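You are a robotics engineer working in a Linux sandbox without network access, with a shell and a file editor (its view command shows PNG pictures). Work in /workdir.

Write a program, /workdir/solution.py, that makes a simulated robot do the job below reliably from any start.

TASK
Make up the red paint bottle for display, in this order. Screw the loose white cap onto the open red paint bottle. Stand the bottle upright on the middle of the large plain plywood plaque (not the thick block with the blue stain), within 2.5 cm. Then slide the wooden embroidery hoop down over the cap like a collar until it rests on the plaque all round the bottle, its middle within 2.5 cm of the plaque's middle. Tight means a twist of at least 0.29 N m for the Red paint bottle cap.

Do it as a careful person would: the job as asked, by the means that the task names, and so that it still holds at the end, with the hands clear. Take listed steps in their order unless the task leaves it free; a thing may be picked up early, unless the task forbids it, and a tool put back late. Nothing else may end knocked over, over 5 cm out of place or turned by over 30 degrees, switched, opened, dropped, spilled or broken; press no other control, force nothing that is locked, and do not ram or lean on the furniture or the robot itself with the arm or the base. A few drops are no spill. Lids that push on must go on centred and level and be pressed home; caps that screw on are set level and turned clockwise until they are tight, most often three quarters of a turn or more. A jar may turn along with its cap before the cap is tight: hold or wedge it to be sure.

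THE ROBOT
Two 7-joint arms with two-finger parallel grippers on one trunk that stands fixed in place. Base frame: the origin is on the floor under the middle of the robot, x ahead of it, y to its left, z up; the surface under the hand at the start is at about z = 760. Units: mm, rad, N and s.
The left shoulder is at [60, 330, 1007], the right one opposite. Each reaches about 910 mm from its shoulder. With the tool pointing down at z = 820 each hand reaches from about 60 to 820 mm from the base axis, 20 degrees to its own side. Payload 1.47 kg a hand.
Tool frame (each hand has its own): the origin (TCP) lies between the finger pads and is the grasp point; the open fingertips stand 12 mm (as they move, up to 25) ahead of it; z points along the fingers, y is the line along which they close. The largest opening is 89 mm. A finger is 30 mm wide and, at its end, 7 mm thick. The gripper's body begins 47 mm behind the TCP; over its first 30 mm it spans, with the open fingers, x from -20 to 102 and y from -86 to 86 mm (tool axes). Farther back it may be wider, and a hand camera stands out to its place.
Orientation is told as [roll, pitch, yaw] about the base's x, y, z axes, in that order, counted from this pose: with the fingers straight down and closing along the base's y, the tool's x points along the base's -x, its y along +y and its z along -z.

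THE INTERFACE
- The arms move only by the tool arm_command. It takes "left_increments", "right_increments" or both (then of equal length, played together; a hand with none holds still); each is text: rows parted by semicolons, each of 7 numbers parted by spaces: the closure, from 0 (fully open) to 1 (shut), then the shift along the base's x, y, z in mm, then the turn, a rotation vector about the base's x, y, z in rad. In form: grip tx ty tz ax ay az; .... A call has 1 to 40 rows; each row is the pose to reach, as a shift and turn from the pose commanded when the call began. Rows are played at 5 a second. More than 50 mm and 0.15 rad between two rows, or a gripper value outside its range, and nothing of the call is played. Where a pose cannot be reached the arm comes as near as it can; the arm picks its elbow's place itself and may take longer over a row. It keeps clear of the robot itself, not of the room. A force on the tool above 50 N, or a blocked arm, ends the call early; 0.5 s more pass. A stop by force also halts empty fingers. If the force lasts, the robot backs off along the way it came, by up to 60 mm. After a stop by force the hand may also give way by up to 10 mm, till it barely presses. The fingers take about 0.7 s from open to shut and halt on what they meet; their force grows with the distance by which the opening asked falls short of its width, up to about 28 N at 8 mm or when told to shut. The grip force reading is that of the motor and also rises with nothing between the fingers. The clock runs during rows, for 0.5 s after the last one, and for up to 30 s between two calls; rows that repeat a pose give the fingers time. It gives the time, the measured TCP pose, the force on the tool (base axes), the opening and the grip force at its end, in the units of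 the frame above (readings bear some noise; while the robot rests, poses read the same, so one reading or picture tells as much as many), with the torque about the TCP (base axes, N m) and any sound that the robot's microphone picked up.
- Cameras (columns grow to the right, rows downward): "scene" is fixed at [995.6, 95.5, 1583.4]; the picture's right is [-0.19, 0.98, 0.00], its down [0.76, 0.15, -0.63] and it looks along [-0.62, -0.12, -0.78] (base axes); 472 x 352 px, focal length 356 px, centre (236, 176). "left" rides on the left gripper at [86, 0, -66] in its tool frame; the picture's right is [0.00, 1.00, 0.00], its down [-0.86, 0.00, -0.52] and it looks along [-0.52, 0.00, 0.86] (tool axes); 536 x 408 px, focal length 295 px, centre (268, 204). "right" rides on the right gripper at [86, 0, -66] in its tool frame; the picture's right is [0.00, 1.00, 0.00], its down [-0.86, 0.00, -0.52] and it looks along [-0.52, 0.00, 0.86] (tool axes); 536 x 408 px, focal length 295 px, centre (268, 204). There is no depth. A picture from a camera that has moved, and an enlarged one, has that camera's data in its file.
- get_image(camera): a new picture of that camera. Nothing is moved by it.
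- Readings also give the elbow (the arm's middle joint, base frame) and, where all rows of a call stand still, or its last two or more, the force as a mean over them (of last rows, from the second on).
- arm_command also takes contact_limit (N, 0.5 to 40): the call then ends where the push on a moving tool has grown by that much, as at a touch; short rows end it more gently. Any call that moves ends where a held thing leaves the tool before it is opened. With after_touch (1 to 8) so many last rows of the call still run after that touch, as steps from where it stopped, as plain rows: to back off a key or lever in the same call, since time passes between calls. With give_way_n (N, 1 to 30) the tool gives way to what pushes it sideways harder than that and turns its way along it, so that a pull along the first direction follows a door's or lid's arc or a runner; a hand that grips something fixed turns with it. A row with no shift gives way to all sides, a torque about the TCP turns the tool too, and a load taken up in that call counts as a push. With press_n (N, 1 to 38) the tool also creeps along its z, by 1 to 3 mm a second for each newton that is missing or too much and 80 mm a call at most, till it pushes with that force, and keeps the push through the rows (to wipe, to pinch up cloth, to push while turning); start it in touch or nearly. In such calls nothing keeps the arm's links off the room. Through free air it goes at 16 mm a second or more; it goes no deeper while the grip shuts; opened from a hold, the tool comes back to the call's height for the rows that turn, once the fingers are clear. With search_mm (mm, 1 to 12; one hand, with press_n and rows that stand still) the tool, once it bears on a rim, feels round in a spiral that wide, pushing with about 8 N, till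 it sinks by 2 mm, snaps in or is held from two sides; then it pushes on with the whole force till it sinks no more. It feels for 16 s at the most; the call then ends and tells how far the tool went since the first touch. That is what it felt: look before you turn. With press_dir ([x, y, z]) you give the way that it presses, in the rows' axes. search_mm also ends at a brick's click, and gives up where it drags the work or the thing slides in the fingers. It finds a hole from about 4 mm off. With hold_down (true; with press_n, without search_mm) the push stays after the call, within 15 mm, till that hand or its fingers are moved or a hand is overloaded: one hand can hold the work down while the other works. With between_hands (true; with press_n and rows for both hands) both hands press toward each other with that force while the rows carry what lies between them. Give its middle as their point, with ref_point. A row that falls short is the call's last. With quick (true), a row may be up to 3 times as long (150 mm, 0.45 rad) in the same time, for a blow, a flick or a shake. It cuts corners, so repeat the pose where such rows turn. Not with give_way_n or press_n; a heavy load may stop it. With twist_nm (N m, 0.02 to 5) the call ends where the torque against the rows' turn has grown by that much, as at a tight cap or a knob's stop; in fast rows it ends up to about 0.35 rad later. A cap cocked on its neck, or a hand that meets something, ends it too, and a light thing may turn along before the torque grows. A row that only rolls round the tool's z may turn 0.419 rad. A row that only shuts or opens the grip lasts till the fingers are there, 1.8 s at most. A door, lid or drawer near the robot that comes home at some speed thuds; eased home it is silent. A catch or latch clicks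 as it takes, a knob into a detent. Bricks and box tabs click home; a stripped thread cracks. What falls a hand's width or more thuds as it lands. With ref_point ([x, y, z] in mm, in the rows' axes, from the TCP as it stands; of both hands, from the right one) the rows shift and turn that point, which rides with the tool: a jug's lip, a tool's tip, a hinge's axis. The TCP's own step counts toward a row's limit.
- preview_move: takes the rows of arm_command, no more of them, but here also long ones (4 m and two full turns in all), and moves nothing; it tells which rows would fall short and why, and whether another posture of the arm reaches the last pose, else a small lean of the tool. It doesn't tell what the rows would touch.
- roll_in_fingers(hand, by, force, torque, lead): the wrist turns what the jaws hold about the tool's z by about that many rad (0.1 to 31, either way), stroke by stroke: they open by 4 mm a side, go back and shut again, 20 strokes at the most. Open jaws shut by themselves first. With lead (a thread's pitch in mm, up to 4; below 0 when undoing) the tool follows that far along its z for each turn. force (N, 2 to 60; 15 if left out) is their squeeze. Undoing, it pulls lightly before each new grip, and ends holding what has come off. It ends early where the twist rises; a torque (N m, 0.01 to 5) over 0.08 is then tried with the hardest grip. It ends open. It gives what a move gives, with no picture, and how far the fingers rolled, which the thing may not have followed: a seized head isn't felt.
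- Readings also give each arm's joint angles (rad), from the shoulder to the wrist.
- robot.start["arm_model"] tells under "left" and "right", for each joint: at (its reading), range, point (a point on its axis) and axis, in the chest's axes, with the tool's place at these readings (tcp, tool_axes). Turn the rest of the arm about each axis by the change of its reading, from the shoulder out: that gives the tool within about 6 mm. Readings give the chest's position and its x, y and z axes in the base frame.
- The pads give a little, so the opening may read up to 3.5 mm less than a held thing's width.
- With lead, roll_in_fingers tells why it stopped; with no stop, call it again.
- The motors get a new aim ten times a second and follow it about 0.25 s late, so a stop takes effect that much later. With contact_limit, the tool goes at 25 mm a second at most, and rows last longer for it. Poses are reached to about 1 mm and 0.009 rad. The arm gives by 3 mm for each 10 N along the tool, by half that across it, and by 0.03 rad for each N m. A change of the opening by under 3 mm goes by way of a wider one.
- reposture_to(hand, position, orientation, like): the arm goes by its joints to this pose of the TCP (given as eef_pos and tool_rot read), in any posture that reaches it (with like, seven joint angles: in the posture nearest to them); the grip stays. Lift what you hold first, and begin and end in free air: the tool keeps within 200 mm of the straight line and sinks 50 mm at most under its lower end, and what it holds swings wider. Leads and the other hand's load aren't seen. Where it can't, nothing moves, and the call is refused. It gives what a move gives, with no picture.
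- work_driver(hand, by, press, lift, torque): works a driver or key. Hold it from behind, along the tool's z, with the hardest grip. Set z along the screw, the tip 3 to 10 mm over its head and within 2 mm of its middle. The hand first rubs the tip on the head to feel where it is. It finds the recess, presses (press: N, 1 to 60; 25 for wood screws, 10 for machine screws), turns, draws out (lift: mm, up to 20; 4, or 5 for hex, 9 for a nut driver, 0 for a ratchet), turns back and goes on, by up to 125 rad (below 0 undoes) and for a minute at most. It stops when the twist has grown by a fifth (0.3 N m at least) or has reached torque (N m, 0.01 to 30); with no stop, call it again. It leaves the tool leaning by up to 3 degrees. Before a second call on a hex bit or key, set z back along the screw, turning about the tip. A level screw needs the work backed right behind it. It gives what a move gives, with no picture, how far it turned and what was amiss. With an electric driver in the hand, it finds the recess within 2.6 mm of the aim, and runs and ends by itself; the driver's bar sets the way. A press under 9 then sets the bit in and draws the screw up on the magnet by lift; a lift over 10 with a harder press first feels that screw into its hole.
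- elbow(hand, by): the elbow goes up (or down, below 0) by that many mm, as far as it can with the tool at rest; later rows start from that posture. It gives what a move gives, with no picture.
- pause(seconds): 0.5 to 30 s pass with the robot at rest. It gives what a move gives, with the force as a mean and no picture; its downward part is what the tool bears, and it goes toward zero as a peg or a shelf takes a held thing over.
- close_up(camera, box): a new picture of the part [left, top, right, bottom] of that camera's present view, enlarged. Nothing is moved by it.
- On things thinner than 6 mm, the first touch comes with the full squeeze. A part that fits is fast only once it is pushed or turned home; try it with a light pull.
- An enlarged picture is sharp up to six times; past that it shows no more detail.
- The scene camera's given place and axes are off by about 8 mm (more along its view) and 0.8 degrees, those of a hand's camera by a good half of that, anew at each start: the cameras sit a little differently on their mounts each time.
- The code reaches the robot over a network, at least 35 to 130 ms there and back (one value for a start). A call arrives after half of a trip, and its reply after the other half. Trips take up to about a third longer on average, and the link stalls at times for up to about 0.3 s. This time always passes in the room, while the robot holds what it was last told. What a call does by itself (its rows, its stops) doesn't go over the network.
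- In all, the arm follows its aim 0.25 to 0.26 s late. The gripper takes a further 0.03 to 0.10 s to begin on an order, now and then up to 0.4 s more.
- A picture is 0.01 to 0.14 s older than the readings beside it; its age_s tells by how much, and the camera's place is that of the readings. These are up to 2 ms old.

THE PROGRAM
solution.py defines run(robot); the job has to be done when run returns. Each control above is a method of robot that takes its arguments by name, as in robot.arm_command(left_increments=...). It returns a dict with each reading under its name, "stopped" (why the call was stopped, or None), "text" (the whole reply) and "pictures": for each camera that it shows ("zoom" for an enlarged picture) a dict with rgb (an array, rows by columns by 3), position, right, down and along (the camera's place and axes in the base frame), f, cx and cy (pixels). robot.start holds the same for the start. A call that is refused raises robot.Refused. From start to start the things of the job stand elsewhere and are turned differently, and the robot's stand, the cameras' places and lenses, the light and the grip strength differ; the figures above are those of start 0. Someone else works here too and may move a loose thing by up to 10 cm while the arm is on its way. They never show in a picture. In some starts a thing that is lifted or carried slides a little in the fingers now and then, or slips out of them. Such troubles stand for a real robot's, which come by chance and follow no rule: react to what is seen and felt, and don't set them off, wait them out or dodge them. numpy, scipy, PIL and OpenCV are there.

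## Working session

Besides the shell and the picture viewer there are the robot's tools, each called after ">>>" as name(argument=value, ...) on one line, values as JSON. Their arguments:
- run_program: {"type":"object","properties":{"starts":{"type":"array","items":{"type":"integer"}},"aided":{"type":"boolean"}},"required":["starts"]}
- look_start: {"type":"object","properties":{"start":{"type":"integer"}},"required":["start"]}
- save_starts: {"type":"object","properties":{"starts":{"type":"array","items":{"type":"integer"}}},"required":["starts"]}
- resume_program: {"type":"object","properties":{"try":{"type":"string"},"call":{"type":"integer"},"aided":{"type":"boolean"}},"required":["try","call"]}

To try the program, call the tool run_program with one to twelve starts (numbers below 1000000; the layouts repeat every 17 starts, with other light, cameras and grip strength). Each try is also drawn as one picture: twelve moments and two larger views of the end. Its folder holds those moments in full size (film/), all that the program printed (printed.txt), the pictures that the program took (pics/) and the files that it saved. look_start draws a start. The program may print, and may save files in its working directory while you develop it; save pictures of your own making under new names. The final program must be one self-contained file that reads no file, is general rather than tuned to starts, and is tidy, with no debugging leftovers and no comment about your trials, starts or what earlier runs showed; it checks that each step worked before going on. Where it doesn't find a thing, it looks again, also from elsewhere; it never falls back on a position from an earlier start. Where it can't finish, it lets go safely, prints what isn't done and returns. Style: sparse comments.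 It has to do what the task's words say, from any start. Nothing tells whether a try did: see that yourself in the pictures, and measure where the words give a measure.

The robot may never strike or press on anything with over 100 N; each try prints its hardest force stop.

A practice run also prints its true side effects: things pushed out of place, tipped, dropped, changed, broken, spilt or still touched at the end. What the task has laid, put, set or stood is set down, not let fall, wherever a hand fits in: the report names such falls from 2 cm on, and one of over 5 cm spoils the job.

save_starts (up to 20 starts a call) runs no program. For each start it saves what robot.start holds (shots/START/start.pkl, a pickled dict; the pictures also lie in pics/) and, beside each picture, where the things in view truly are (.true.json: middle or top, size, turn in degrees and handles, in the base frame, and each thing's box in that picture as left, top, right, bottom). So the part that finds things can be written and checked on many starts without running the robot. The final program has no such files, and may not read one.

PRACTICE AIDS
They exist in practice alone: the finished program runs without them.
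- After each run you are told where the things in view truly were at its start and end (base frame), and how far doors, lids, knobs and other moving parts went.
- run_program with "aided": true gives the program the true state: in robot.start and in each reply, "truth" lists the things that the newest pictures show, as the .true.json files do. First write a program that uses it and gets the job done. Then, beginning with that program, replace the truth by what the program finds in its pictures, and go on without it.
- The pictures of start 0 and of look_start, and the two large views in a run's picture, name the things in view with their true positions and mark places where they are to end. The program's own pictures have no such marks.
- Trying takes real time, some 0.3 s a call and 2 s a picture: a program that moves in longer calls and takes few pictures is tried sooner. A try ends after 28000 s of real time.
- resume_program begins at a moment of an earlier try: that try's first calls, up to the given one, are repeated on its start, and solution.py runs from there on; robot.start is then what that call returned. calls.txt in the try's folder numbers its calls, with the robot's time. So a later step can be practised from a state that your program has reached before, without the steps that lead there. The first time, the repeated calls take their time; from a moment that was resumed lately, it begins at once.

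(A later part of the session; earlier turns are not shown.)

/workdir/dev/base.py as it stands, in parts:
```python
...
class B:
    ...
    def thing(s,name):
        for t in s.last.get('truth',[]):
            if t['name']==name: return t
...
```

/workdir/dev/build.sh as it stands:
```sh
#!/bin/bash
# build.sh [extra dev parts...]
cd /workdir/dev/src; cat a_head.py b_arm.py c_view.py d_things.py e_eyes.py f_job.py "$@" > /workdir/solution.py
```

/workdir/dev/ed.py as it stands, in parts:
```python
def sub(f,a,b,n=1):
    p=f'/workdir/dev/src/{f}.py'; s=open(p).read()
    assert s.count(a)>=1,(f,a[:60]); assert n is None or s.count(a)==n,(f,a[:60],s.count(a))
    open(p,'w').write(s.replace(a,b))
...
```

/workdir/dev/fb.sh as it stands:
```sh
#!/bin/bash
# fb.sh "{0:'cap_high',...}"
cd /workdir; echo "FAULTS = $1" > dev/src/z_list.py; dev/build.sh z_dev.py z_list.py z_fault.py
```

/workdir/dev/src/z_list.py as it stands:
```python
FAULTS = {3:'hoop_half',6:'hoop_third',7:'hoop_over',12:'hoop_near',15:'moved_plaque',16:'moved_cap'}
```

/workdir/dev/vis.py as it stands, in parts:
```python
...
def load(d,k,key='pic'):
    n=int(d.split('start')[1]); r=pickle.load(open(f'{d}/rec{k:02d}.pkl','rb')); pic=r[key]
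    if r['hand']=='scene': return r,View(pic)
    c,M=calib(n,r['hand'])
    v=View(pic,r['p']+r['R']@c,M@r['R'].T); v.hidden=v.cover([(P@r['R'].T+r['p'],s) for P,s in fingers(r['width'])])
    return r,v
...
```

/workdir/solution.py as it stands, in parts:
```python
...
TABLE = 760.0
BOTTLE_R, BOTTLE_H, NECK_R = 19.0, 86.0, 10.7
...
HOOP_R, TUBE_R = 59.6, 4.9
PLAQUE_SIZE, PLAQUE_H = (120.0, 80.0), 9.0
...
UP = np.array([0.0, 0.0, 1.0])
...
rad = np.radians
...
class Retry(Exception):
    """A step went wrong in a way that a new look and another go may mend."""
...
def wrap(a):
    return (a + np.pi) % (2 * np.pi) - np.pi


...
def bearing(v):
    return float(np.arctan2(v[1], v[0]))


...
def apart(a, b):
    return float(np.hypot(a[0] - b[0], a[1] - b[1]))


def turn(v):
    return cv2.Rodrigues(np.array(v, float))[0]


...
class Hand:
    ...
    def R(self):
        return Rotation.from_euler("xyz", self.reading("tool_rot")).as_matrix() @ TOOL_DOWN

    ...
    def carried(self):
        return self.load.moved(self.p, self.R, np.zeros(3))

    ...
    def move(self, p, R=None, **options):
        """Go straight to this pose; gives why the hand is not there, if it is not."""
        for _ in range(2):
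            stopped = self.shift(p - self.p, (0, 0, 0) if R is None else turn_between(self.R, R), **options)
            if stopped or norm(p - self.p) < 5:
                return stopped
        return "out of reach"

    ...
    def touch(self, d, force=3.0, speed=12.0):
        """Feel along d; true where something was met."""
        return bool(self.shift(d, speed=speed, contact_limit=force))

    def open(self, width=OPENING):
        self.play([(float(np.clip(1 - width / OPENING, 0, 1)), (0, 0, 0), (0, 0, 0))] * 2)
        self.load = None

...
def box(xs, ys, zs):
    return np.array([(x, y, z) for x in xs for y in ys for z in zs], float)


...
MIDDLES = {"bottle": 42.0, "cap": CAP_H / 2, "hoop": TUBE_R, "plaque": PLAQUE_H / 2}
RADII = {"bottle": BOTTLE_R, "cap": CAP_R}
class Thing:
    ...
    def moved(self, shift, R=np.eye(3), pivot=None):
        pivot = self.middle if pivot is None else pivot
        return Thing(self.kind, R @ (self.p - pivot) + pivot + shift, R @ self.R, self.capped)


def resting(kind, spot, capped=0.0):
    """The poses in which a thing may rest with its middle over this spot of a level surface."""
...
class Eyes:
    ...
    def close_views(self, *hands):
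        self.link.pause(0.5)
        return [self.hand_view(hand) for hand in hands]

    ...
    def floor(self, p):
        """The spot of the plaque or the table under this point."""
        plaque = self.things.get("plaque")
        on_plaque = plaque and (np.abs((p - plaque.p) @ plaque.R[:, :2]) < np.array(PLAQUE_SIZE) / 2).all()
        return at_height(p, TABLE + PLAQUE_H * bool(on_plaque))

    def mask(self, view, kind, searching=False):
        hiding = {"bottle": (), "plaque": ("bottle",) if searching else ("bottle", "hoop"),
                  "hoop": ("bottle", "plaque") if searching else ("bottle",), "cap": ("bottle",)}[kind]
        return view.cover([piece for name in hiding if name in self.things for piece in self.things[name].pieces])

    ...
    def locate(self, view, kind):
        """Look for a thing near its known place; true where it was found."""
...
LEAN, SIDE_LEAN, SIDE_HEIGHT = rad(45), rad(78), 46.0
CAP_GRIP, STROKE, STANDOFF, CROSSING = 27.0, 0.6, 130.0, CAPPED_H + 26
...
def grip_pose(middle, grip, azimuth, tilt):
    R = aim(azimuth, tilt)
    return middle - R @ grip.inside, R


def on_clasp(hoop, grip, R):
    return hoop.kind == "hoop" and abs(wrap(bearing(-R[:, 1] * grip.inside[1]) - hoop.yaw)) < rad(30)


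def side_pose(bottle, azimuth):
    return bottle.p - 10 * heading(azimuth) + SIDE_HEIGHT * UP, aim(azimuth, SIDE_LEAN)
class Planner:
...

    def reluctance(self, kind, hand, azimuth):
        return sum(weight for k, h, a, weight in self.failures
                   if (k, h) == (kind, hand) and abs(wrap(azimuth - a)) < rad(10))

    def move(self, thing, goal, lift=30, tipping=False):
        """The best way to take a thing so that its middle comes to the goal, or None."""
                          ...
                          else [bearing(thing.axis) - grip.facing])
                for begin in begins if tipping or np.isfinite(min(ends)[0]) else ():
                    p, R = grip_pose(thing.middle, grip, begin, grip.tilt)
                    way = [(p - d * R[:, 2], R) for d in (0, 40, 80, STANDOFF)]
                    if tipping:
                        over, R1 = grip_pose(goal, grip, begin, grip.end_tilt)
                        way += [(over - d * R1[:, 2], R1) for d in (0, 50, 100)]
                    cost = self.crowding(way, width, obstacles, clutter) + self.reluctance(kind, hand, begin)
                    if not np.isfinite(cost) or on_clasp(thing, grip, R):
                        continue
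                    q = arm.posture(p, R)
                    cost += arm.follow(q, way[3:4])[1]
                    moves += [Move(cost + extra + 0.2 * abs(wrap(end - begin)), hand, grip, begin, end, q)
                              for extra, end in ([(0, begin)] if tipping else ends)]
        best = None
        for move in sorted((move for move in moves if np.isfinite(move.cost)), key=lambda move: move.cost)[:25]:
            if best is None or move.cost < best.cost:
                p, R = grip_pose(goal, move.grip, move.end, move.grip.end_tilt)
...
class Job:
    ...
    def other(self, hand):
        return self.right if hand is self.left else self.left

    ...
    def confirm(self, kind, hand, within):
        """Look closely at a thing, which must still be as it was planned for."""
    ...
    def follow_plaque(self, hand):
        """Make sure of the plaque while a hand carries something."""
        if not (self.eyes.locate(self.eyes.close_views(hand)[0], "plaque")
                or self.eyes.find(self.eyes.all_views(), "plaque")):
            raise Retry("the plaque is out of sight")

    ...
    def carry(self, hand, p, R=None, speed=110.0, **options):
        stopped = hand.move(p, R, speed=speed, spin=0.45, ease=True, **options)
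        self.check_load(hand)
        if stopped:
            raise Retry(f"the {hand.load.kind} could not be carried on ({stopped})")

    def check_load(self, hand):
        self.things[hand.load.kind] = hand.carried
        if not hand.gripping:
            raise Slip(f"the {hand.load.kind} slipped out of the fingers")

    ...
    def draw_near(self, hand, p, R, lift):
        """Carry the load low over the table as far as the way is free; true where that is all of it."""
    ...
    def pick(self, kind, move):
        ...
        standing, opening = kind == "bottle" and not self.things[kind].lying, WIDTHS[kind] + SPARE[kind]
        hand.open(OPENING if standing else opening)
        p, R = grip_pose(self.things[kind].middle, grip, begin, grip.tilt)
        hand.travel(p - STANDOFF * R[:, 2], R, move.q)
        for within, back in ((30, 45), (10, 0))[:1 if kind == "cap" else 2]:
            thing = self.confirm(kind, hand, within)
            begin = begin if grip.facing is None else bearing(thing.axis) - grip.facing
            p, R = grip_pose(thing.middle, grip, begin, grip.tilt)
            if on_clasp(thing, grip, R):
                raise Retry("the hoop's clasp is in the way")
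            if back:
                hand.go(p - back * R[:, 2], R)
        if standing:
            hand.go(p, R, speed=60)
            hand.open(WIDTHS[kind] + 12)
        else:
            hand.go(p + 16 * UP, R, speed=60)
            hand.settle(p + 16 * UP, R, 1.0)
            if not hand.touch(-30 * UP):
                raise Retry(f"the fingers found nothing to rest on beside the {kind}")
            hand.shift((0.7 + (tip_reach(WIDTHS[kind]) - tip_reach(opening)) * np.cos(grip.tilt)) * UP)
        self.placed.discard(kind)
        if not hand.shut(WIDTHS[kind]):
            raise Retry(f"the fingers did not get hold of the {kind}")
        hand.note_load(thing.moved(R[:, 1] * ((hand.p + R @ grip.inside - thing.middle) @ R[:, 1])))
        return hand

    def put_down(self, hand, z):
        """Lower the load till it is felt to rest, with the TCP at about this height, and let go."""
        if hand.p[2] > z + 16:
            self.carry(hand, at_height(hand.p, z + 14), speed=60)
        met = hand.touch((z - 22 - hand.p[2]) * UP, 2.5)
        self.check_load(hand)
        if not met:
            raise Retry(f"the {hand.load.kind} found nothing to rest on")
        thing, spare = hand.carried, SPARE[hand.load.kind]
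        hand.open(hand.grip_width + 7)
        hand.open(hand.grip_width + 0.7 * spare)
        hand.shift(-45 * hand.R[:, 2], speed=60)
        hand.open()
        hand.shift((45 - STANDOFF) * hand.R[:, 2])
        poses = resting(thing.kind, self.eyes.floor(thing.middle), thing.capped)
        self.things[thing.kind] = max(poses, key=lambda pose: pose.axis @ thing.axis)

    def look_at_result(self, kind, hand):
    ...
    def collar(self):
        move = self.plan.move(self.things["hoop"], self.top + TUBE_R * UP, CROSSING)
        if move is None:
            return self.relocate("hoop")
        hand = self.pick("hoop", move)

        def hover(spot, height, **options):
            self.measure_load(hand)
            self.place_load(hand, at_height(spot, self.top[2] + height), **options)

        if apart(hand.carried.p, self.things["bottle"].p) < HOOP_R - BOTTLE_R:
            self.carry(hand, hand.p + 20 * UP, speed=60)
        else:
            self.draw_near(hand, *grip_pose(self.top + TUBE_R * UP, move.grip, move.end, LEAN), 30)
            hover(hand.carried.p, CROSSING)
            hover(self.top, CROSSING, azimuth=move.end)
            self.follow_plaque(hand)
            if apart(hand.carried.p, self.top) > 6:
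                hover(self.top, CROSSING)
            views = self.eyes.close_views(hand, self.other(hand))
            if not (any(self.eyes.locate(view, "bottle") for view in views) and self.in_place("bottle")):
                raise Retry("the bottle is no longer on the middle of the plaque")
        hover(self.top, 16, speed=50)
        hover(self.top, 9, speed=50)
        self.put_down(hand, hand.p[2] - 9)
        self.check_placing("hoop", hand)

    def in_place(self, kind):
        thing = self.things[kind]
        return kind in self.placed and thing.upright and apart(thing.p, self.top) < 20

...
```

```bash
cd /workdir; ls -d runs/019*; ls runs/019_start6; grep -n "PRINT\|FAULT" runs/019_start6/log.txt | cut -c1-160; cat runs/019_start6/printed.txt
```

```text
runs/019_start12
runs/019_start15
runs/019_start16
runs/019_start3
runs/019_start6
runs/019_start7
calls.txt
film
film.png
log.txt
pics
printed.txt
solution.py
v001.pkl
v002.pkl
v003.pkl
v004.pkl
v005.pkl
v006.pkl
v007.pkl
v008.pkl
v009.pkl
v010.pkl
v011.pkl
v012.pkl
v013.pkl
v014.pkl
v015.pkl
v016.pkl
v017.pkl
v018.pkl
v019.pkl
v020.pkl
v021.pkl
v022.pkl
v023.pkl
v024.pkl
v025.pkl
v026.pkl
v027.pkl
v028.pkl
v029.pkl
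v030.pkl
v031.pkl
v032.pkl
v033.pkl
v034.pkl
v035.pkl
v036.pkl
v037.pkl
v038.pkl
v039.pkl
v040.pkl
v041.pkl
v042.pkl
v043.pkl
v044.pkl
v045.pkl
v046.pkl
v047.pkl
v048.pkl
v049.pkl
v050.pkl
v051.pkl
v052.pkl
v053.pkl
1:   0.0 #  0  FAULT hoop_third /workdir/runs/019_start6 1229.4
105: 199.5 #120  PRINT Trouble: the hoop is not where it was.
139: 240.7 #154  PRINT Trouble: the hoop slipped out of the fingers.
171: 266.0 #175  PRINT Trouble: the hoop slipped out of the fingers.
198: 296.4 #200  PRINT Trouble: the fingers did not get hold of the hoop.
225: 325.8 #224  PRINT Trouble: the fingers did not get hold of the hoop.
279: 387.0 #280  PRINT The bottle is capped, stands on the plaque and wears the hoop.
Trouble: the hoop is not where it was.
Trouble: the hoop slipped out of the fingers.
Trouble: the hoop slipped out of the fingers.
Trouble: the fingers did not get hold of the hoop.
Trouble: the fingers did not get hold of the hoop.
The bottle is capped, stands on the plaque and wears the hoop.
```

```bash
cd /workdir; sed -n 139,280p runs/019_start6/log.txt | grep -v "  fit " | cut -c1-210
```

```text
 240.7 #154  PRINT Trouble: the hoop slipped out of the fingers.
 240.7 #154  let_go
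 245.5 #157  survey
 246.6 #161    locate = True (v29l,<bottle+ [816.2   9.2 811. ] tilt0 yaw0 ERR[15.2 -3.8 -1. ] T0>)
 246.6 #161   find = True <bottle+ [816.2   9.2 811. ] tilt0 yaw0 ERR[15.2 -3.8 -1. ] T0>
 246.6 #161    locate = False (v29l,<plaque [817.7   8.2 764.5] tilt0 yaw140 ERR[-0.3  0.2  0.5] T0>)
 246.6 #161    locate = True (v30r,<plaque [817.7   8.2 764.5] tilt0 yaw140 ERR[-0.3  0.2  0.5] T0>)
 246.6 #161   find = True <plaque [817.7   8.2 764.5] tilt0 yaw140 ERR[-0.3  0.2  0.5] T0>
 246.6 #161    locate = False (v29l,<hoop [779.   -6.6 949. ] tilt2 yaw23 ERR[-23.3 -20.4 175. ] T8 dyaw-1>)
 246.6 #161    locate = False (v30r,<hoop [779.   -6.6 949. ] tilt2 yaw23 ERR[-23.3 -20.4 175. ] T8 dyaw-1>)
 246.6 #161    search = <hoop [827.6  -8.7 773.9] tilt0 yaw0 ERR[ 25.4 -22.5  -0.1] T8 dyaw-24> hoop
 246.6 #161    locate = True (v29l,<hoop [807.9  11.4 770.3] tilt3 yaw22 ERR[ 5.6 -2.4 -3.7] T8 dyaw-2>)
 246.6 #161   find = True <hoop [807.9  11.4 770.3] tilt3 yaw22 ERR[ 5.6 -2.4 -3.7] T8 dyaw-2>
 246.6 #161  collar
 246.6 #161   move = Move(4.26 left tilt45 [-12.1 -59.6  21.5] -63->-53) hoop
 246.6 #161   pick hoop Move(4.26 left tilt45 [-12.1 -59.6  21.5] -63->-53)
 253.6 #164    confirm hoop left 30
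 254.6 #166     locate = True (v31l,<hoop [801.9  13.5 772.9] tilt7 yaw25 ERR[-0.4 -0.3 -1.1] T8 dyaw1>)
 256.2 #167    confirm hoop left 10
 257.2 #169     locate = True (v32l,<hoop [801.7  12.9 773.2] tilt8 yaw25 ERR[-0.6 -0.9 -0.8] T8 dyaw1>)
 262.8 #172      ! arm_command left stopped in row 13 (left hand): the force on the tool changed by as much as  [744.9  -8.7 788. ] [0.  0.1 0.4] []
 264.9 #174    shut = True (9.90,[744.7  -8.7 789.1])
 266.0 #175  PRINT Trouble: the hoop slipped out of the fingers.
 266.0 #175  let_go
 267.0 #176     ! arm_command right stopped in row 2 (left hand): the held thing left the tool; the commanded p [ 430.1 -429.8 1100.3] [ 0.8 -0.3  1.1] []
 274.8 #181  survey
 275.8 #185    locate = True (v33l,<bottle+ [816.2   9.2 811. ] tilt0 yaw0 ERR[14.2 -4.8 -1. ] T0>)
 275.8 #185   find = True <bottle+ [816.2   9.2 811. ] tilt0 yaw0 ERR[14.2 -4.8 -1. ] T0>
 275.8 #185    locate = True (v33l,<plaque [817.7   8.2 764.5] tilt0 yaw140 ERR[-1.3 -0.8  0.5] T0>)
 275.8 #185   find = True <plaque [817.7   8.2 764.5] tilt0 yaw140 ERR[-1.3 -0.8  0.5] T0>
 275.8 #185    locate = True (v33l,<hoop [791.7  29.8 789.9] tilt10 yaw25 ERR[-11.5  19.7  15.9] T8 dyaw6>)
 275.8 #185   find = True <hoop [791.7  29.8 789.9] tilt10 yaw25 ERR[-11.5  19.7  15.9] T8 dyaw6>
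 275.8 #185  collar
 275.8 #185   move = Move(2.39 left tilt45 [-12.1 -59.6  21.5] -82->-53) hoop
 275.8 #185   pick hoop Move(2.39 left tilt45 [-12.1 -59.6  21.5] -82->-53)
 281.8 #188    confirm hoop left 30
 282.8 #190     locate = True (v35l,<hoop [801.4  14.4 788. ] tilt14 yaw24 ERR[-1.7  4.4 14. ] T8 dyaw5>)
 285.0 #191      SHORT left [ 17.4 -75.8 -62.8] [ 2.   3.2 -1.2] [0.02, 0.94, 0.33, 1.23, 0.66, 0.84, -1.67] time_s: 285.0 left_eef_pos: [739.2, 47.8, 842.3] left_tool_rot: [-0.002, 0.785, 1.705] left_ft_force:
 285.0 #191    confirm hoop left 10
 286.1 #193     locate = True (v36l,<hoop [802.8   9.4 784.2] tilt14 yaw23 ERR[-0.3 -0.6 10.2] T8 dyaw4>)
 294.5 #198      ! arm_command left stopped in row 13 (left hand): the force on the tool changed by as much as  [742.1   5.8 796.3] [-0.5 -0.5  0. ] []
 296.4 #200    shut = False (0.10,[742.2   5.9 797.7])
 296.4 #200  PRINT Trouble: the fingers did not get hold of the hoop.
 296.4 #200  let_go
 302.9 #205     SHORT left [ 0.   0.  90.9] [-0.5 -1.6 -4.4] [0.0, 0.8, 0.34, 1.19, 0.6, 0.98, -1.52] time_s: 302.9 left_eef_pos: [735.8, 51.1, 945.6] left_tool_rot: [0.005, 0.783, 1.709] left_ft_force: [0.0, -
 305.7 #206  survey
 306.7 #210    locate = True (v37l,<bottle+ [816.2   9.2 811. ] tilt0 yaw0 ERR[14.2 -5.8 -1. ] T0>)
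 306.7 #210   find = True <bottle+ [816.2   9.2 811. ] tilt0 yaw0 ERR[14.2 -5.8 -1. ] T0>
 306.7 #210    locate = True (v37l,<plaque [817.7   8.2 764.5] tilt0 yaw140 ERR[-2.3 -0.8  0.5] T0>)
 306.7 #210   find = True <plaque [817.7   8.2 764.5] tilt0 yaw140 ERR[-2.3 -0.8  0.5] T0>
 306.7 #210    locate = True (v37l,<hoop [802.8   9.4 784.2] tilt14 yaw23 ERR[ 1.6 -1.5 10.2] T8 dyaw3>)
 306.7 #210   find = True <hoop [802.8   9.4 784.2] tilt14 yaw23 ERR[ 1.6 -1.5 10.2] T8 dyaw3>
 306.7 #210  collar
 306.7 #210   move = Move(2.87 right tilt45 [-12.1  59.6  21.5] 65->54) hoop
 306.7 #210   pick hoop Move(2.87 right tilt45 [-12.1  59.6  21.5] 65->54)
 312.6 #213    confirm hoop right 30
 313.7 #215     locate = True (v39r,<hoop [800.6  10.6 773.1] tilt4 yaw-0 ERR[-0.6 -0.4 -0.9] T8 dyaw-20>)
 316.0 #216    confirm hoop right 10
 317.1 #218     locate = True (v40r,<hoop [800.7  11.  772. ] tilt8 yaw-0 ERR[-0.4  0.  -2. ] T8 dyaw-20>)
 323.6 #222      ! arm_command right stopped in row 9 (right hand): the force on the tool changed by as much as  [743.3  29.4 796.9] [-0.1  0.5  1.6] []
 325.8 #224    shut = False (0.00,[743.4  30.3 798.8])
 325.8 #224  PRINT Trouble: the fingers did not get hold of the hoop.
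 325.8 #224  let_go
 334.0 #230  survey
 335.1 #234    locate = True (v41l,<bottle+ [816.2   9.2 811. ] tilt0 yaw0 ERR[14.2 -5.8 -1. ] T0>)
 335.1 #234   find = True <bottle+ [816.2   9.2 811. ] tilt0 yaw0 ERR[14.2 -5.8 -1. ] T0>
 335.1 #234    locate = False (v41l,<plaque [817.7   8.2 764.5] tilt0 yaw140 ERR[-2.3 -0.8  0.5] T0>)
 335.1 #234    locate = False (v42r,<plaque [817.7   8.2 764.5] tilt0 yaw140 ERR[-2.3 -0.8  0.5] T0>)
 335.1 #234    search = None plaque
 335.1 #234   find = False <plaque [817.7   8.2 764.5] tilt0 yaw140 ERR[-2.3 -0.8  0.5] T0>
 335.1 #234   look_around plaque
 343.1 #240     locate = True (v43l,<plaque [819.5   9.7 764.5] tilt0 yaw139 ERR[-0.5  0.7  0.5] T0>)
 343.1 #240    find = True <plaque [819.5   9.7 764.5] tilt0 yaw139 ERR[-0.5  0.7  0.5] T0>
 348.5 #246    locate = True (v45l,<hoop [800.7  11.  772. ] tilt8 yaw-0 ERR[ 1.6 -1.  -1. ] T8 dyaw-20>)
 348.5 #246   find = True <hoop [800.7  11.  772. ] tilt8 yaw-0 ERR[ 1.6 -1.  -1. ] T8 dyaw-20>
 348.5 #246  collar
 348.5 #246   move = Move(2.90 left tilt45 [-12.1 -59.6  21.5] -63->-53) hoop
 348.5 #246   pick hoop Move(2.90 left tilt45 [-12.1 -59.6  21.5] -63->-53)
 356.1 #249    confirm hoop left 30
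 357.2 #251     locate = True (v47l,<hoop [799.4  11.8 772.3] tilt8 yaw23 ERR[ 0.2 -0.2 -0.7] T8 dyaw3>)
 358.7 #252    confirm hoop left 10
 359.8 #254     locate = True (v48l,<hoop [799.3  11.1 772.3] tilt9 yaw23 ERR[ 0.2 -0.9 -0.7] T8 dyaw3>)
 365.2 #257      ! arm_command left stopped in row 13 (left hand): the force on the tool changed by as much as  [743.9  -8.7 788. ] [ 0.6  0.1 -0.2] []
 367.4 #259    shut = True (10.00,[743.8  -9.  789.3])
 369.6 #262   held = True <hoop [801.1  10.7 795.9] tilt8 yaw22 ERR[ 0.9 -1.3  1.9] T8 dyaw2>
 369.6 #262   place_load left [819.5   9.7 785. ]
 372.3 #265   held = True <hoop [818.6   8.7 791.1] tilt2 yaw22 ERR[ 1.4 -1.3  3.1] T6 dyaw2>
 372.3 #265   place_load left [819.5   9.7 778. ]
 373.6 #266   put_down left 792.60
 375.0 #267      ! arm_command left stopped in row 4 (left hand): the force on the tool changed by as much as w [763.6  -7.3 796.6] [-0.3  0.6  0.1] []
 382.6 #274    locate = True (v51l,<hoop [822.9  11.3 773.3] tilt1 yaw17 ERR[-0.3  0.2 -0.7] T0 dyaw-1>)
 382.6 #274    locate = True (v51l,<plaque [824.7  10.4 764.5] tilt0 yaw138 ERR[ 0.7 -0.6  0.5] T0>)
 382.6 #274   check_placing = None ([-1.9  0.9 -0.6],{'hoop', 'bottle'})
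 385.9 #276  survey (bottle,hoop)
 387.0 #280    locate = True (v52l,<bottle+ [825.2  23.5 811. ] tilt0 yaw0 ERR[ 2.2  1.5 -1. ] T0>)
 387.0 #280   find = True <bottle+ [825.2  23.5 811. ] tilt0 yaw0 ERR[ 2.2  1.5 -1. ] T0>
 387.0 #280    locate = True (v52l,<hoop [822.9  11.3 773.3] tilt1 yaw17 ERR[-0.3  0.2 -0.7] T0 dyaw-1>)
 387.0 #280   find = True <hoop [822.9  11.3 773.3] tilt1 yaw17 ERR[-0.3  0.2 -0.7] T0 dyaw-1>
 387.0 #280  PRINT The bottle is capped, stands on the plaque and wears the hoop.
```

View /workdir/runs/019_start6/film.png

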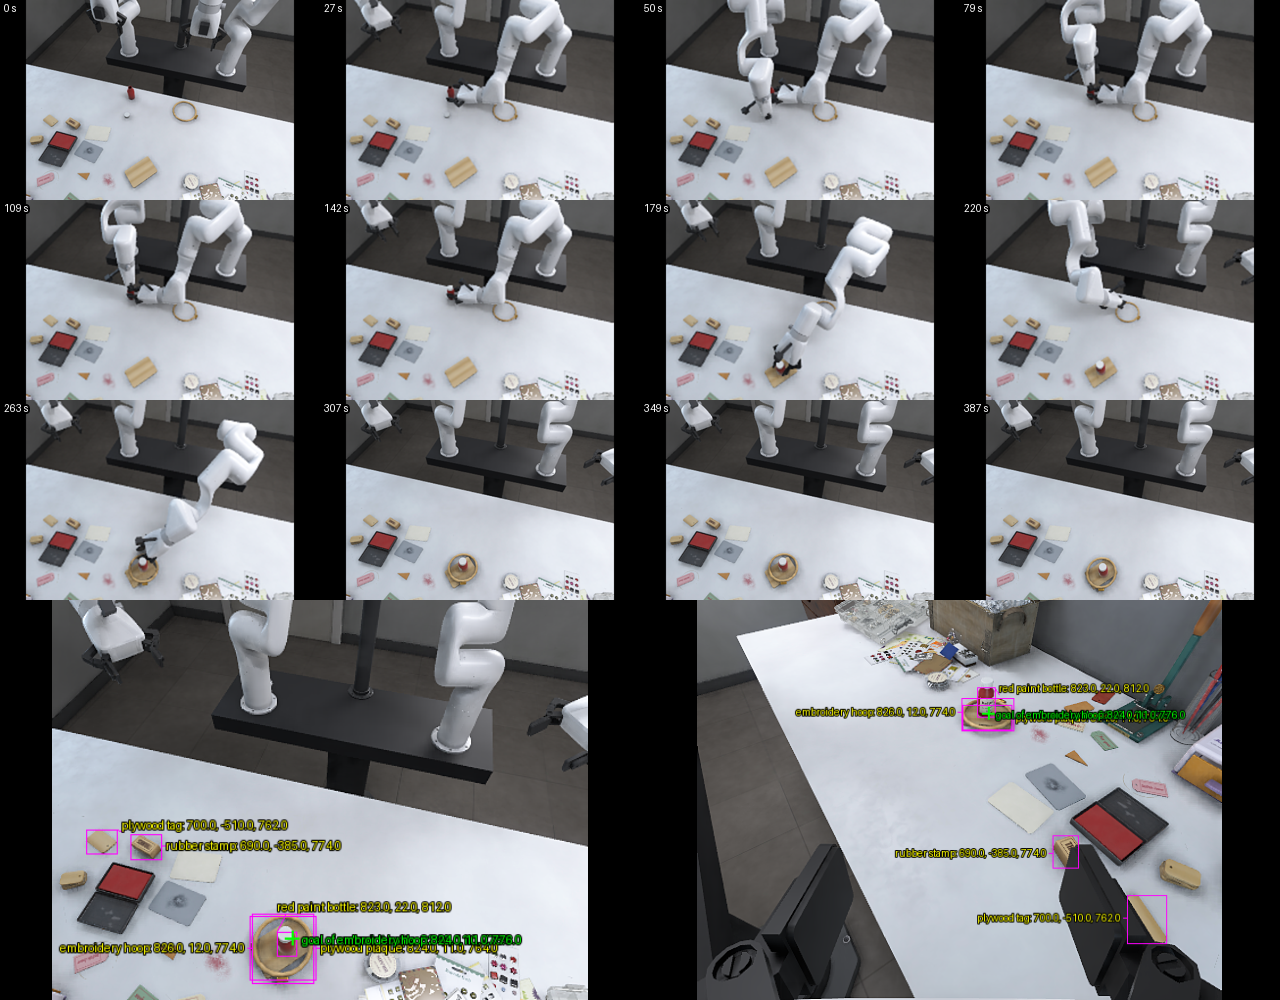

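```bash
cd /workdir; grep -H "held thing left" runs/*/log.txt | sed 's/stopped in row//; s/the held thing left the tool; the commanded p//' | cut -c1-150 | tail -60; grep -c "slipped" runs/*/printed.txt | grep -v ":0"
```

```text
runs/009_start2/log.txt: 206.4 #125      ! arm_command right  10 (right hand): ose is now the measured one [685.3  33.4 817.1] [ 0.5 -0.3  0.6] []
runs/010_start2/log.txt: 220.8 #140     ! arm_command left  2 (right hand): the held thing left the tool; the commanded  [ 429.8  429.9 1100.1] [-0.9 
runs/011_start11/log.txt:  57.2 # 33       ! arm_command right  7 (right hand): the held thing left the tool; the commanded  [ 420.  -101.1  896.8] [ 
runs/011_start16/log.txt: 236.9 #147      ! arm_command left  11 (left hand): the held thing left the tool; the commanded  [648.6 236.8 819. ] [ 0.2 -
runs/011_start9/log.txt: 198.8 #126     ! arm_command left  2 (right hand): the held thing left the tool; the commanded  [ 430.1  430.1 1100.2] [-0.9 
runs/012_start12/log.txt: 263.2 #180     ! arm_command left  2 (right hand): the held thing left the tool; the commanded  [ 429.7  429.5 1099.9] [-0.6
runs/013_start12/log.txt:  69.4 # 48     ! arm_command left  2 (right hand): the held thing left the tool; the commanded  [ 430.   430.3 1099.6] [-0.1
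runs/013_start12/log.txt: 203.7 #154     ! arm_command left  1 (right hand): the held thing left the tool; the commanded  [ 430.   430.3 1099.6] [0.6 
runs/013_start12/log.txt: 234.2 #177     ! arm_command left  2 (right hand): the held thing left the tool; the commanded  [ 430.   430.3 1099.6] [-0.7
runs/013_start12/log.txt: 266.0 #202     ! arm_command left  2 (right hand): the held thing left the tool; the commanded  [ 430.   430.3 1099.6] [ 0.4
runs/013_start12/log.txt: 330.5 #253     ! arm_command left  2 (right hand): the held thing left the tool; the commanded  [ 430.   430.3 1099.6] [ 0.6
runs/013_start12/log.txt: 403.7 #310     ! arm_command right  1 (right hand): the held thing left the tool; the commanded  [610.7 281.8 802.2] [-0.5  
runs/013_start6/log.txt: 241.7 #188     ! arm_command left  2 (right hand): the held thing left the tool; the commanded  [ 430.1  429.9 1100.3] [-0.3 
runs/013_start6/log.txt: 306.8 #241     ! arm_command left  2 (right hand): the held thing left the tool; the commanded  [ 430.1  429.9 1100.3] [ 0.5 
runs/013_start6/log.txt: 405.6 #326     ! arm_command left  2 (right hand): the held thing left the tool; the commanded  [ 430.1  429.9 1100.3] [-0.5 
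runs/016_start9/log.txt: 314.3 #216      ! arm_command right  13 (right hand): the held thing left the tool; the commanded [699.1  59.8 818.2] [0.5 0.
runs/017_start13/log.txt: 349.1 #224      ! arm_command right  11 (right hand): the held thing left the tool; the commanded [668.2  44.4 820.2] [-0.2 
runs/017_start2/log.txt: 273.8 #179      ! arm_command right  10 (right hand): the held thing left the tool; the commanded [731.6 -64.  820.3] [ 0.   
runs/019_start12/log.txt: 211.5 #132     ! arm_command right  1 (left hand):  [ 429.6 -430.  1099.8] [-0.1  0.5  0.3] []
runs/019_start12/log.txt: 239.3 #157      ! arm_command right  3 (right hand): the held thing left the tool; the commanded  [537.3 288.1 818.5] [ 0.5 
runs/019_start12/log.txt: 274.4 #184     ! arm_command right  2 (left hand):  [ 429.9 -429.8 1099.9] [-0.2 -0.1 -0.1] []
runs/019_start3/log.txt: 270.8 #181     ! arm_command left  2 (right hand): the held thing left the tool; the commanded  [ 430.6  430.1 1099.9] [-1.2 
runs/019_start6/log.txt: 267.0 #176     ! arm_command right  2 (left hand):  [ 430.1 -429.8 1100.3] [ 0.8 -0.3  1.1] []
runs/019_start7/log.txt: 619.0 #479       ! arm_command right  2 (right hand): the held thing left the tool; the commanded  [781.1 -27.1 798.2] [ 0.1 
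runs/007_start1/printed.txt:1
runs/009_start2/printed.txt:1
runs/010_start2/printed.txt:1
runs/011_start11/printed.txt:1
runs/011_start16/printed.txt:1
runs/011_start9/printed.txt:1
runs/012_start12/printed.txt:2
runs/012_start6/printed.txt:1
runs/013_start12/printed.txt:1
runs/013_start6/printed.txt:1
runs/014_start2/printed.txt:1
runs/014_start5/printed.txt:1
runs/016_start2/printed.txt:1
runs/016_start9/printed.txt:2
runs/017_start0/printed.txt:1
runs/017_start10/printed.txt:1
runs/017_start13/printed.txt:2
runs/017_start2/printed.txt:2
runs/017_start4/printed.txt:1
runs/017_start8/printed.txt:1
runs/019_start12/printed.txt:4
runs/019_start3/printed.txt:2
runs/019_start6/printed.txt:2
runs/019_start7/printed.txt:1
```

```bash
cd /workdir; grep -n "INJECT" runs/019_start7/log.txt; awk '/INJECT/{f=1} f' runs/019_start7/log.txt | grep -v "  fit " | cut -c1-170 | head -50
```

```text
147: 266.6 #177    INJECT drop hoop_over
 266.6 #177    INJECT drop hoop_over
 272.3 #181  PRINT Trouble: the hoop slipped out of the fingers.
 272.3 #181  let_go
 277.5 #184  survey
 278.5 #188    locate = True (v36l,<bottle+ [720.9  23.9 811. ] tilt0 yaw0 ERR[ 0.9 -0.1 -1. ] T0>)
 278.5 #188   find = True <bottle+ [720.9  23.9 811. ] tilt0 yaw0 ERR[ 0.9 -0.1 -1. ] T0>
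 278.5 #188    locate = True (v36l,<plaque [721.6  23.3 764.5] tilt0 yaw-5 ERR[0.6 1.3 0.5] T0>)
 278.5 #188   find = True <plaque [721.6  23.3 764.5] tilt0 yaw-5 ERR[0.6 1.3 0.5] T0>
 278.5 #188    locate = False (v36l,<hoop [709.4   3.1 949. ] tilt1 yaw-73 ERR[-25.9  -9.8 176. ] T8 dyaw4>)
 278.5 #188    locate = False (v37r,<hoop [709.4   3.1 949. ] tilt1 yaw-73 ERR[-25.9  -9.8 176. ] T8 dyaw4>)
 278.5 #188    search = None hoop
 278.5 #188   find = False <hoop [709.4   3.1 949. ] tilt1 yaw-73 ERR[-25.9  -9.8 176. ] T8 dyaw4>
 278.5 #188   look_around hoop
 286.4 #194     locate = True (v38l,<hoop [736.2  14.6 772.2] tilt5 yaw-78 ERR[ 0.8  1.7 -0.8] T8 dyaw-1>)
 286.4 #194    find = True <hoop [736.2  14.6 772.2] tilt5 yaw-78 ERR[ 0.8  1.7 -0.8] T8 dyaw-1>
 292.3 #200  collar
 292.3 #200   move = Move(4.19 right tilt45 [-12.1 -59.6  21.5] 67->58) hoop
 292.3 #200   pick hoop Move(4.19 right tilt45 [-12.1 -59.6  21.5] 67->58)
 299.4 #203    confirm hoop right 30
 300.4 #205     locate = True (v42r,<hoop [735.3  14.7 773.2] tilt8 yaw-75 ERR[-0.   1.8  0.2] T8 dyaw2>)
 302.0 #206    confirm hoop right 10
 303.1 #208     locate = True (v43r,<hoop [735.6  13.5 772.9] tilt9 yaw-73 ERR[ 0.3  0.5 -0.1] T8 dyaw4>)
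 308.6 #212      ! arm_command right stopped in row 9 (right hand): the force on the tool changed by as much as  [787.4 -17.2 796.9] [0.  0.2 1.1] []
 310.8 #214    shut = False (0.00,[787.  -17.  797.7])
 310.8 #214  PRINT Trouble: the fingers did not get hold of the hoop.
 310.8 #214  let_go
 319.6 #220  survey
 320.7 #224    locate = True (v44l,<bottle+ [720.9  23.9 811. ] tilt0 yaw0 ERR[ 0.9 -0.1 -1. ] T0>)
 320.7 #224   find = True <bottle+ [720.9  23.9 811. ] tilt0 yaw0 ERR[ 0.9 -0.1 -1. ] T0>
 320.7 #224    locate = True (v44l,<plaque [721.6  23.3 764.5] tilt0 yaw-5 ERR[0.6 1.3 0.5] T0>)
 320.7 #224   find = True <plaque [721.6  23.3 764.5] tilt0 yaw-5 ERR[0.6 1.3 0.5] T0>
 320.7 #224    locate = True (v44l,<hoop [735.6  13.5 772.9] tilt9 yaw-73 ERR[-0.7 -0.5 -0.1] T7 dyaw5>)
 320.7 #224   find = True <hoop [735.6  13.5 772.9] tilt9 yaw-73 ERR[-0.7 -0.5 -0.1] T7 dyaw5>
 320.7 #224  collar
 320.7 #224   move = Move(4.68 right tilt45 [-12.1 -59.6  21.5] 67->28) hoop
 320.7 #224   pick hoop Move(4.68 right tilt45 [-12.1 -59.6  21.5] 67->28)
 326.3 #227    confirm hoop right 30
 327.4 #229     locate = True (v46r,<hoop [736.7  15.1 772.9] tilt9 yaw-70 ERR[ 0.3  1.2 -0.1] T7 dyaw8>)
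 328.9 #230    confirm hoop right 10
 329.9 #232     locate = True (v47r,<hoop [736.8  14.3 772.6] tilt9 yaw-73 ERR[ 0.5  0.4 -0.4] T7 dyaw5>)
 336.6 #237      ! arm_command right stopped in row 10 (right hand): the force on the tool changed by as much as [789.1 -15.1 797.1] [-0.7 -0.3  0.5] []
 338.8 #239    shut = False (0.00,[788.1 -15.3 799.1])
 338.8 #239  PRINT Trouble: the fingers did not get hold of the hoop.
 338.8 #239  let_go
 348.4 #245  survey
 349.5 #249    locate = True (v48l,<bottle+ [720.9  23.9 811. ] tilt0 yaw0 ERR[ 0.9 -0.1 -1. ] T0>)
 349.5 #249   find = True <bottle+ [720.9  23.9 811. ] tilt0 yaw0 ERR[ 0.9 -0.1 -1. ] T0>
 349.5 #249    locate = True (v48l,<plaque [721.6  23.3 764.5] tilt0 yaw-5 ERR[0.6 1.3 0.5] T0>)
 349.5 #249   find = True <plaque [721.6  23.3 764.5] tilt0 yaw-5 ERR[0.6 1.3 0.5] T0>
 349.5 #249    locate = True (v48l,<hoop [736.8  14.3 772.6] tilt9 yaw-73 ERR[-4.8 -3.7  2.6] T5 dyaw10>)
```

```bash
cd /workdir; cat dev/ed.py; python - <<'E'
import sys; sys.path.insert(0,'dev')
from ed import *
sub('e_eyes','''    def mask(self, view, kind, searching=False):''','''    def landed(self, thing):
        """A thing as it would come to rest on what lies under it."""
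        poses = resting(thing.kind, self.floor(thing.middle), thing.capped)
        pose = max(poses, key=lambda pose: pose.axis @ thing.axis)
        return pose.moved(0, turn(UP * thing.yaw)) if pose.upright else pose

    def mask(self, view, kind, searching=False):''')
sub('f_job','''def on_clasp(hoop, grip, R):
    return hoop.kind == "hoop" and abs(wrap(bearing(-R[:, 1] * grip.inside[1]) - hoop.yaw)) < rad(30)


''','')
sub('f_job','''    def reluctance(self, kind, hand, azimuth):''','''    def hindered(self, thing, grip, R):
        """Whether a grip on the hoop meets its clasp, or the plaque keeps the fingers from getting low enough."""
        if thing.kind != "hoop":
            return False
        out = -R[:, 1] * np.sign(grip.inside[1])
        tube = thing.middle + HOOP_R * (out - (out @ thing.axis) * thing.axis)
        under = box((-26, -12, 12, 26), (-13, 0, 13), (0,)) @ turn(UP * bearing(out)).T
        return (abs(wrap(bearing(out) - thing.yaw)) < rad(30)
                or any(self.eyes.floor(tube + d)[2] > max(TABLE, tube[2] - 4) for d in under))

    def reluctance(self, kind, hand, azimuth):''')
sub('f_job','''or on_clasp(thing, grip, R):
                        continue''','''or self.hindered(thing, grip, R):
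                        continue''')
sub('f_job','''            if on_clasp(thing, grip, R):
                raise Retry("the hoop's clasp is in the way")
            if back:
''','''            if self.plan.hindered(thing, grip, R):
                raise Retry(f"the {kind} cannot be gripped on this side")
            if back:
                if kind == "hoop" and apart(thing.p, self.things["bottle"].p) < HOOP_R:
                    self.confirm("bottle", hand, 4)
''')
sub('f_job','''            if not hand.touch(-30 * UP):''','''            if not hand.touch((TABLE - 14 - 16 + MIDDLES[kind] * (not thing.lying) + RADII.get(kind, 0) * thing.lying - thing.middle[2]) * UP):''') if False else None
sub('f_job','''            if not hand.touch(-30 * UP):''','''            if not hand.touch(-(30 + PLAQUE_H) * UP):''')
sub('f_job','''        self.things[hand.load.kind] = hand.carried
        if not hand.gripping:
''','''        self.things[hand.load.kind] = hand.carried if hand.gripping else self.eyes.landed(hand.carried)
        if not hand.gripping:
''')
sub('f_job','''        poses = resting(thing.kind, self.eyes.floor(thing.middle), thing.capped)
        self.things[thing.kind] = max(poses, key=lambda pose: pose.axis @ thing.axis)
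''','''        self.things[thing.kind] = self.eyes.landed(thing)
''')
sub('f_job','''        if apart(hand.carried.p, self.things["bottle"].p) < HOOP_R - BOTTLE_R:
            self.carry(hand, hand.p + 20 * UP, speed=60)
        else:
            self.draw_near(hand, *grip_pose(self.top + TUBE_R * UP, move.grip, move.end, LEAN), 30)
            hover(hand.carried.p, CROSSING)
            hover(self.top, CROSSING, azimuth=move.end)
            self.follow_plaque(hand)
            if apart(hand.carried.p, self.top) > 6:
                hover(self.top, CROSSING)
            views = self.eyes.close_views(hand, self.other(hand))
            if not (any(self.eyes.locate(view, "bottle") for view in views) and self.in_place("bottle")):
                raise Retry("the bottle is no longer on the middle of the plaque")
''','''        planned = self.things["bottle"].p - self.top
        self.draw_near(hand, *grip_pose(self.top + TUBE_R * UP, move.grip, move.end, LEAN), 30)
        hover(hand.carried.p, CROSSING)
        hover(self.top, CROSSING, azimuth=move.end)
        self.follow_plaque(hand)
        if apart(hand.carried.p, self.top) > 6:
            hover(self.top, CROSSING)
        seen = any(self.eyes.locate(view, "bottle") for view in self.eyes.close_views(hand, self.other(hand)))
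        if not seen or apart(self.things["bottle"].p - self.top, planned) > 9:
            raise Retry("the bottle has shifted on the plaque")
''')
E
dev/fb.sh "{6:'hoop_third',7:'hoop_over',3:'hoop_over',9:'hoop_third'}"; python -c "import ast;ast.parse(open('solution.py').read())"
```

```text
def sub(f,a,b,n=1):
    p=f'/workdir/dev/src/{f}.py'; s=open(p).read()
    assert s.count(a)>=1,(f,a[:60]); assert n is None or s.count(a)==n,(f,a[:60],s.count(a))
    open(p,'w').write(s.replace(a,b))
def block(f,a,b,new):
    p=f'/workdir/dev/src/{f}.py'; s=open(p).read(); i=s.index(a); j=s.index(b,i+1) if b else len(s)
    open(p,'w').write(s[:i]+new+s[j:])
```

>>> run_program(starts=[6,7,3,9], aided=true)

```text
start 6: the program ran to its end; ended at 278 s after 183 calls; force stops 0; side effects: hoop was dropped, not set down; picture: runs/020_start6/film.png
truly, at the start (base frame, mm): red paint bottle middle [450.0, -169.0, 803.0], turned -16.0 degrees; plywood plaque middle [818.0, 8.0, 764.0], turned 140.0 degrees; embroidery hoop middle [463.0, 135.0, 765.0], turned -17.0 degrees; Red paint bottle cap middle [570.0, -150.0, 767.0], turned -90.0 degrees
truly, at the end (base frame, mm): red paint bottle middle [816.0, 10.0, 812.0], turned 9.0 degrees; plywood plaque middle [818.0, 8.0, 764.0], turned 140.0 degrees; embroidery hoop middle [830.0, 7.0, 774.0], turned -64.0 degrees; rubber stamp middle [690.0, -385.0, 774.0], turned -104.0 degrees; plywood tag middle [700.0, -510.0, 762.0], turned -109.0 degrees
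Trouble: the hoop slipped out of the fingers.
Stopped because no hand can bring the hoop within easy reach. Not done: laying the hoop round it.

start 7: the program ran to its end; ended at 307 s after 210 calls; force stops 0; side effects: hoop was dropped, not set down; picture: runs/020_start7/film.png
truly, at the start (base frame, mm): red paint bottle middle [291.0, 7.0, 803.0], turned 170.0 degrees; plywood plaque middle [721.0, 22.0, 764.0], turned 175.0 degrees; embroidery hoop middle [381.0, 175.0, 765.0], turned -102.0 degrees; Red paint bottle cap middle [370.0, -150.0, 767.0], turned -90.0 degrees; brad middle [585.0, 209.0, 768.0], turned -116.0 degrees; brad middle [583.0, 219.0, 768.0], turned -72.0 degrees; brad tin lid middle [606.0, 222.0, 777.0], turned -138.0 degrees; brad middle [600.0, 199.0, 768.0], turned 75.0 degrees; cream mount board middle [500.0, -250.0, 761.0], turned -81.0 degrees; round brad tin middle [606.0, 222.0, 769.0], turned -138.0 degrees; brad middle [614.0, 199.0, 768.0], turned -69.0 degrees; grey mount board middle [595.0, -250.0, 761.0], turned -97.0 degrees; rubber stamp middle [490.0, -385.0, 774.0], turned -104.0 degrees; airmail envelope pack middle [648.0, 315.0, 768.0], turned -156.0 degrees; green brad card middle [676.0, 257.0, 763.0], turned -151.0 degrees; metal letter card middle [647.0, 372.0, 774.0], turned -131.0 degrees
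truly, at the end (base frame, mm): red paint bottle middle [722.0, 22.0, 812.0], turned -176.0 degrees; plywood plaque middle [721.0, 22.0, 764.0], turned 175.0 degrees; embroidery hoop middle [738.0, 12.0, 773.0], turned 175.0 degrees; rubber stamp middle [490.0, -385.0, 774.0], turned -104.0 degrees; plywood tag middle [500.0, -510.0, 762.0], turned -109.0 degrees; charm organiser right clip middle [555.0, 591.0, 788.0], turned to -0.0 degrees (shut 0.0, open 100.0); flower brad card middle [600.0, 469.0, 764.0], turned -90.0 degrees; small plywood blank middle [610.0, -504.0, 778.0], turned -65.0 degrees; ink pad middle [620.0, -385.0, 768.0], turned -90.0 degrees; small plywood blank middle [612.0, -502.0, 770.0], turned -57.0 degrees; small plywood blank middle [609.0, -503.0, 766.0], turned -55.0 degrees; cream mount board middle [500.0, -250.0, 761.0], turned -81.0 degrees; metal letter card middle [647.0, 372.0, 774.0], turned -131.0 degrees; striped brad card middle [633.0, 430.0, 766.0], turned 127.0 degrees; keepsake brad card middle [648.0, 365.0, 768.0], turned 80.0 degrees; heart key charm middle [669.0, 570.0, 791.0], turned -76.0 degrees
truly, parts that move: charm organiser right clip turns from 0 (shut) to 100 (open) degrees: -0 at the start, -0 to -0 on the way, -0 at the end; charm organiser lid turns from 0 (shut) to 165 (open) degrees: -0 at the start, -0 to -0 on the way, -0 at the end; right chest buckle turns from 170 (shut) to 0 (open) degrees: 22 at the start, 22 to 22 on the way, 22 at the end; right chest handle turns from -50 (shut) to 78 (open) degrees: 70 at the start, 70 to 70 on the way, 70 at the end; press lever turns from 0 (shut) to 95 (open) degrees: -0 at the start, -0 to -0 on the way, -0 at the end; right lid strap turns from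 0 (shut) to -100 (open) degrees: 88 at the start, 88 to 88 on the way, 88 at the end
Trouble: the hoop is not where it was.
Trouble: the hoop slipped out of the fingers.
Stopped because no hand can bring the hoop within easy reach. Not done: laying the hoop round it.

start 3: the program ran to its end; ended at 310 s after 220 calls; force stops 0; side effects: hoop was dropped, not set down; picture: runs/020_start3/film.png
truly, at the start (base frame, mm): red paint bottle middle [313.0, -48.0, 803.0], turned 60.0 degrees; plywood plaque middle [745.0, 1.0, 764.0], turned -164.0 degrees; embroidery hoop middle [317.0, 153.0, 765.0], turned -148.0 degrees; Red paint bottle cap middle [370.0, -150.0, 767.0], turned -90.0 degrees; cream mount board middle [500.0, -250.0, 761.0], turned -81.0 degrees; rubber stamp middle [490.0, -385.0, 774.0], turned -104.0 degrees; brad tin lid middle [606.0, 222.0, 777.0], turned -138.0 degrees; brad middle [600.0, 199.0, 768.0], turned 75.0 degrees; grey mount board middle [595.0, -250.0, 761.0], turned -97.0 degrees; round brad tin middle [606.0, 222.0, 769.0], turned -138.0 degrees; ink pad middle [620.0, -385.0, 768.0], turned -90.0 degrees; airmail envelope pack middle [648.0, 315.0, 768.0], turned -156.0 degrees; green brad card middle [676.0, 257.0, 763.0], turned -151.0 degrees; leather offcut middle [701.0, -221.0, 761.0], turned -70.0 degrees; single brad card middle [703.0, 218.0, 762.0], turned -81.0 degrees; yarn pompom middle [803.0, 222.0, 917.0], turned -91.0 degrees
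truly, at the end (base frame, mm): red paint bottle middle [745.0, 3.0, 812.0], turned 122.0 degrees; plywood plaque middle [744.0, 2.0, 764.0], turned -163.0 degrees; embroidery hoop middle [740.0, -3.0, 774.0], turned 125.0 degrees; rubber stamp middle [490.0, -385.0, 774.0], turned -104.0 degrees; plywood tag middle [500.0, -510.0, 762.0], turned -109.0 degrees; charm organiser right clip middle [555.0, 591.0, 788.0], turned to -0.0 degrees (shut 0.0, open 100.0); flower brad card middle [600.0, 469.0, 764.0], turned -90.0 degrees; small plywood blank middle [610.0, -504.0, 778.0], turned -65.0 degrees; ink pad middle [620.0, -385.0, 768.0], turned -90.0 degrees; small plywood blank middle [612.0, -502.0, 770.0], turned -57.0 degrees; small plywood blank middle [609.0, -503.0, 766.0], turned -55.0 degrees; cream mount board middle [500.0, -250.0, 761.0], turned -81.0 degrees; metal letter card middle [647.0, 372.0, 774.0], turned -131.0 degrees; striped brad card middle [633.0, 430.0, 766.0], turned 127.0 degrees; keepsake brad card middle [648.0, 365.0, 768.0], turned 80.0 degrees; airmail envelope pack middle [648.0, 315.0, 768.0], turned -156.0 degrees
truly, parts that move: right chest buckle turns from 170 (shut) to 0 (open) degrees: 22 at the start, 22 to 22 on the way, 22 at the end; charm organiser right clip turns from 0 (shut) to 100 (open) degrees: -0 at the start, -0 to -0 on the way, -0 at the end; right chest handle turns from -50 (shut) to 78 (open) degrees: 70 at the start, 70 to 70 on the way, 70 at the end; press lever turns from 0 (shut) to 95 (open) degrees: -0 at the start, -0 to -0 on the way, -0 at the end; right lid strap turns from 0 (shut) to -100 (open) degrees: 88 at the start, 88 to 88 on the way, 88 at the end
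Trouble: the hoop slipped out of the fingers.
The bottle is capped, stands on the plaque and wears the hoop.

start 9: the program ran to its end; ended at 351 s after 246 calls; force stops 0; side effects: hoop was dropped, not set down; picture: runs/020_start9/film.png
truly, at the start (base frame, mm): red paint bottle middle [575.0, 99.0, 803.0], turned -28.0 degrees; plywood plaque middle [808.0, -61.0, 764.0], turned -113.0 degrees; embroidery hoop middle [556.0, 252.0, 765.0], turned -19.0 degrees; Red paint bottle cap middle [620.0, -100.0, 767.0], turned -90.0 degrees; cream mount board middle [750.0, -200.0, 761.0], turned -81.0 degrees
truly, at the end (base frame, mm): red paint bottle middle [807.0, -59.0, 812.0], turned -26.0 degrees; plywood plaque middle [808.0, -61.0, 764.0], turned -113.0 degrees; embroidery hoop middle [809.0, -58.0, 774.0], turned -43.0 degrees
Trouble: the hoop slipped out of the fingers.
Trouble: the hoop slipped out of the fingers.
Trouble: the hoop slipped out of the fingers.
The bottle is capped, stands on the plaque and wears the hoop.
```

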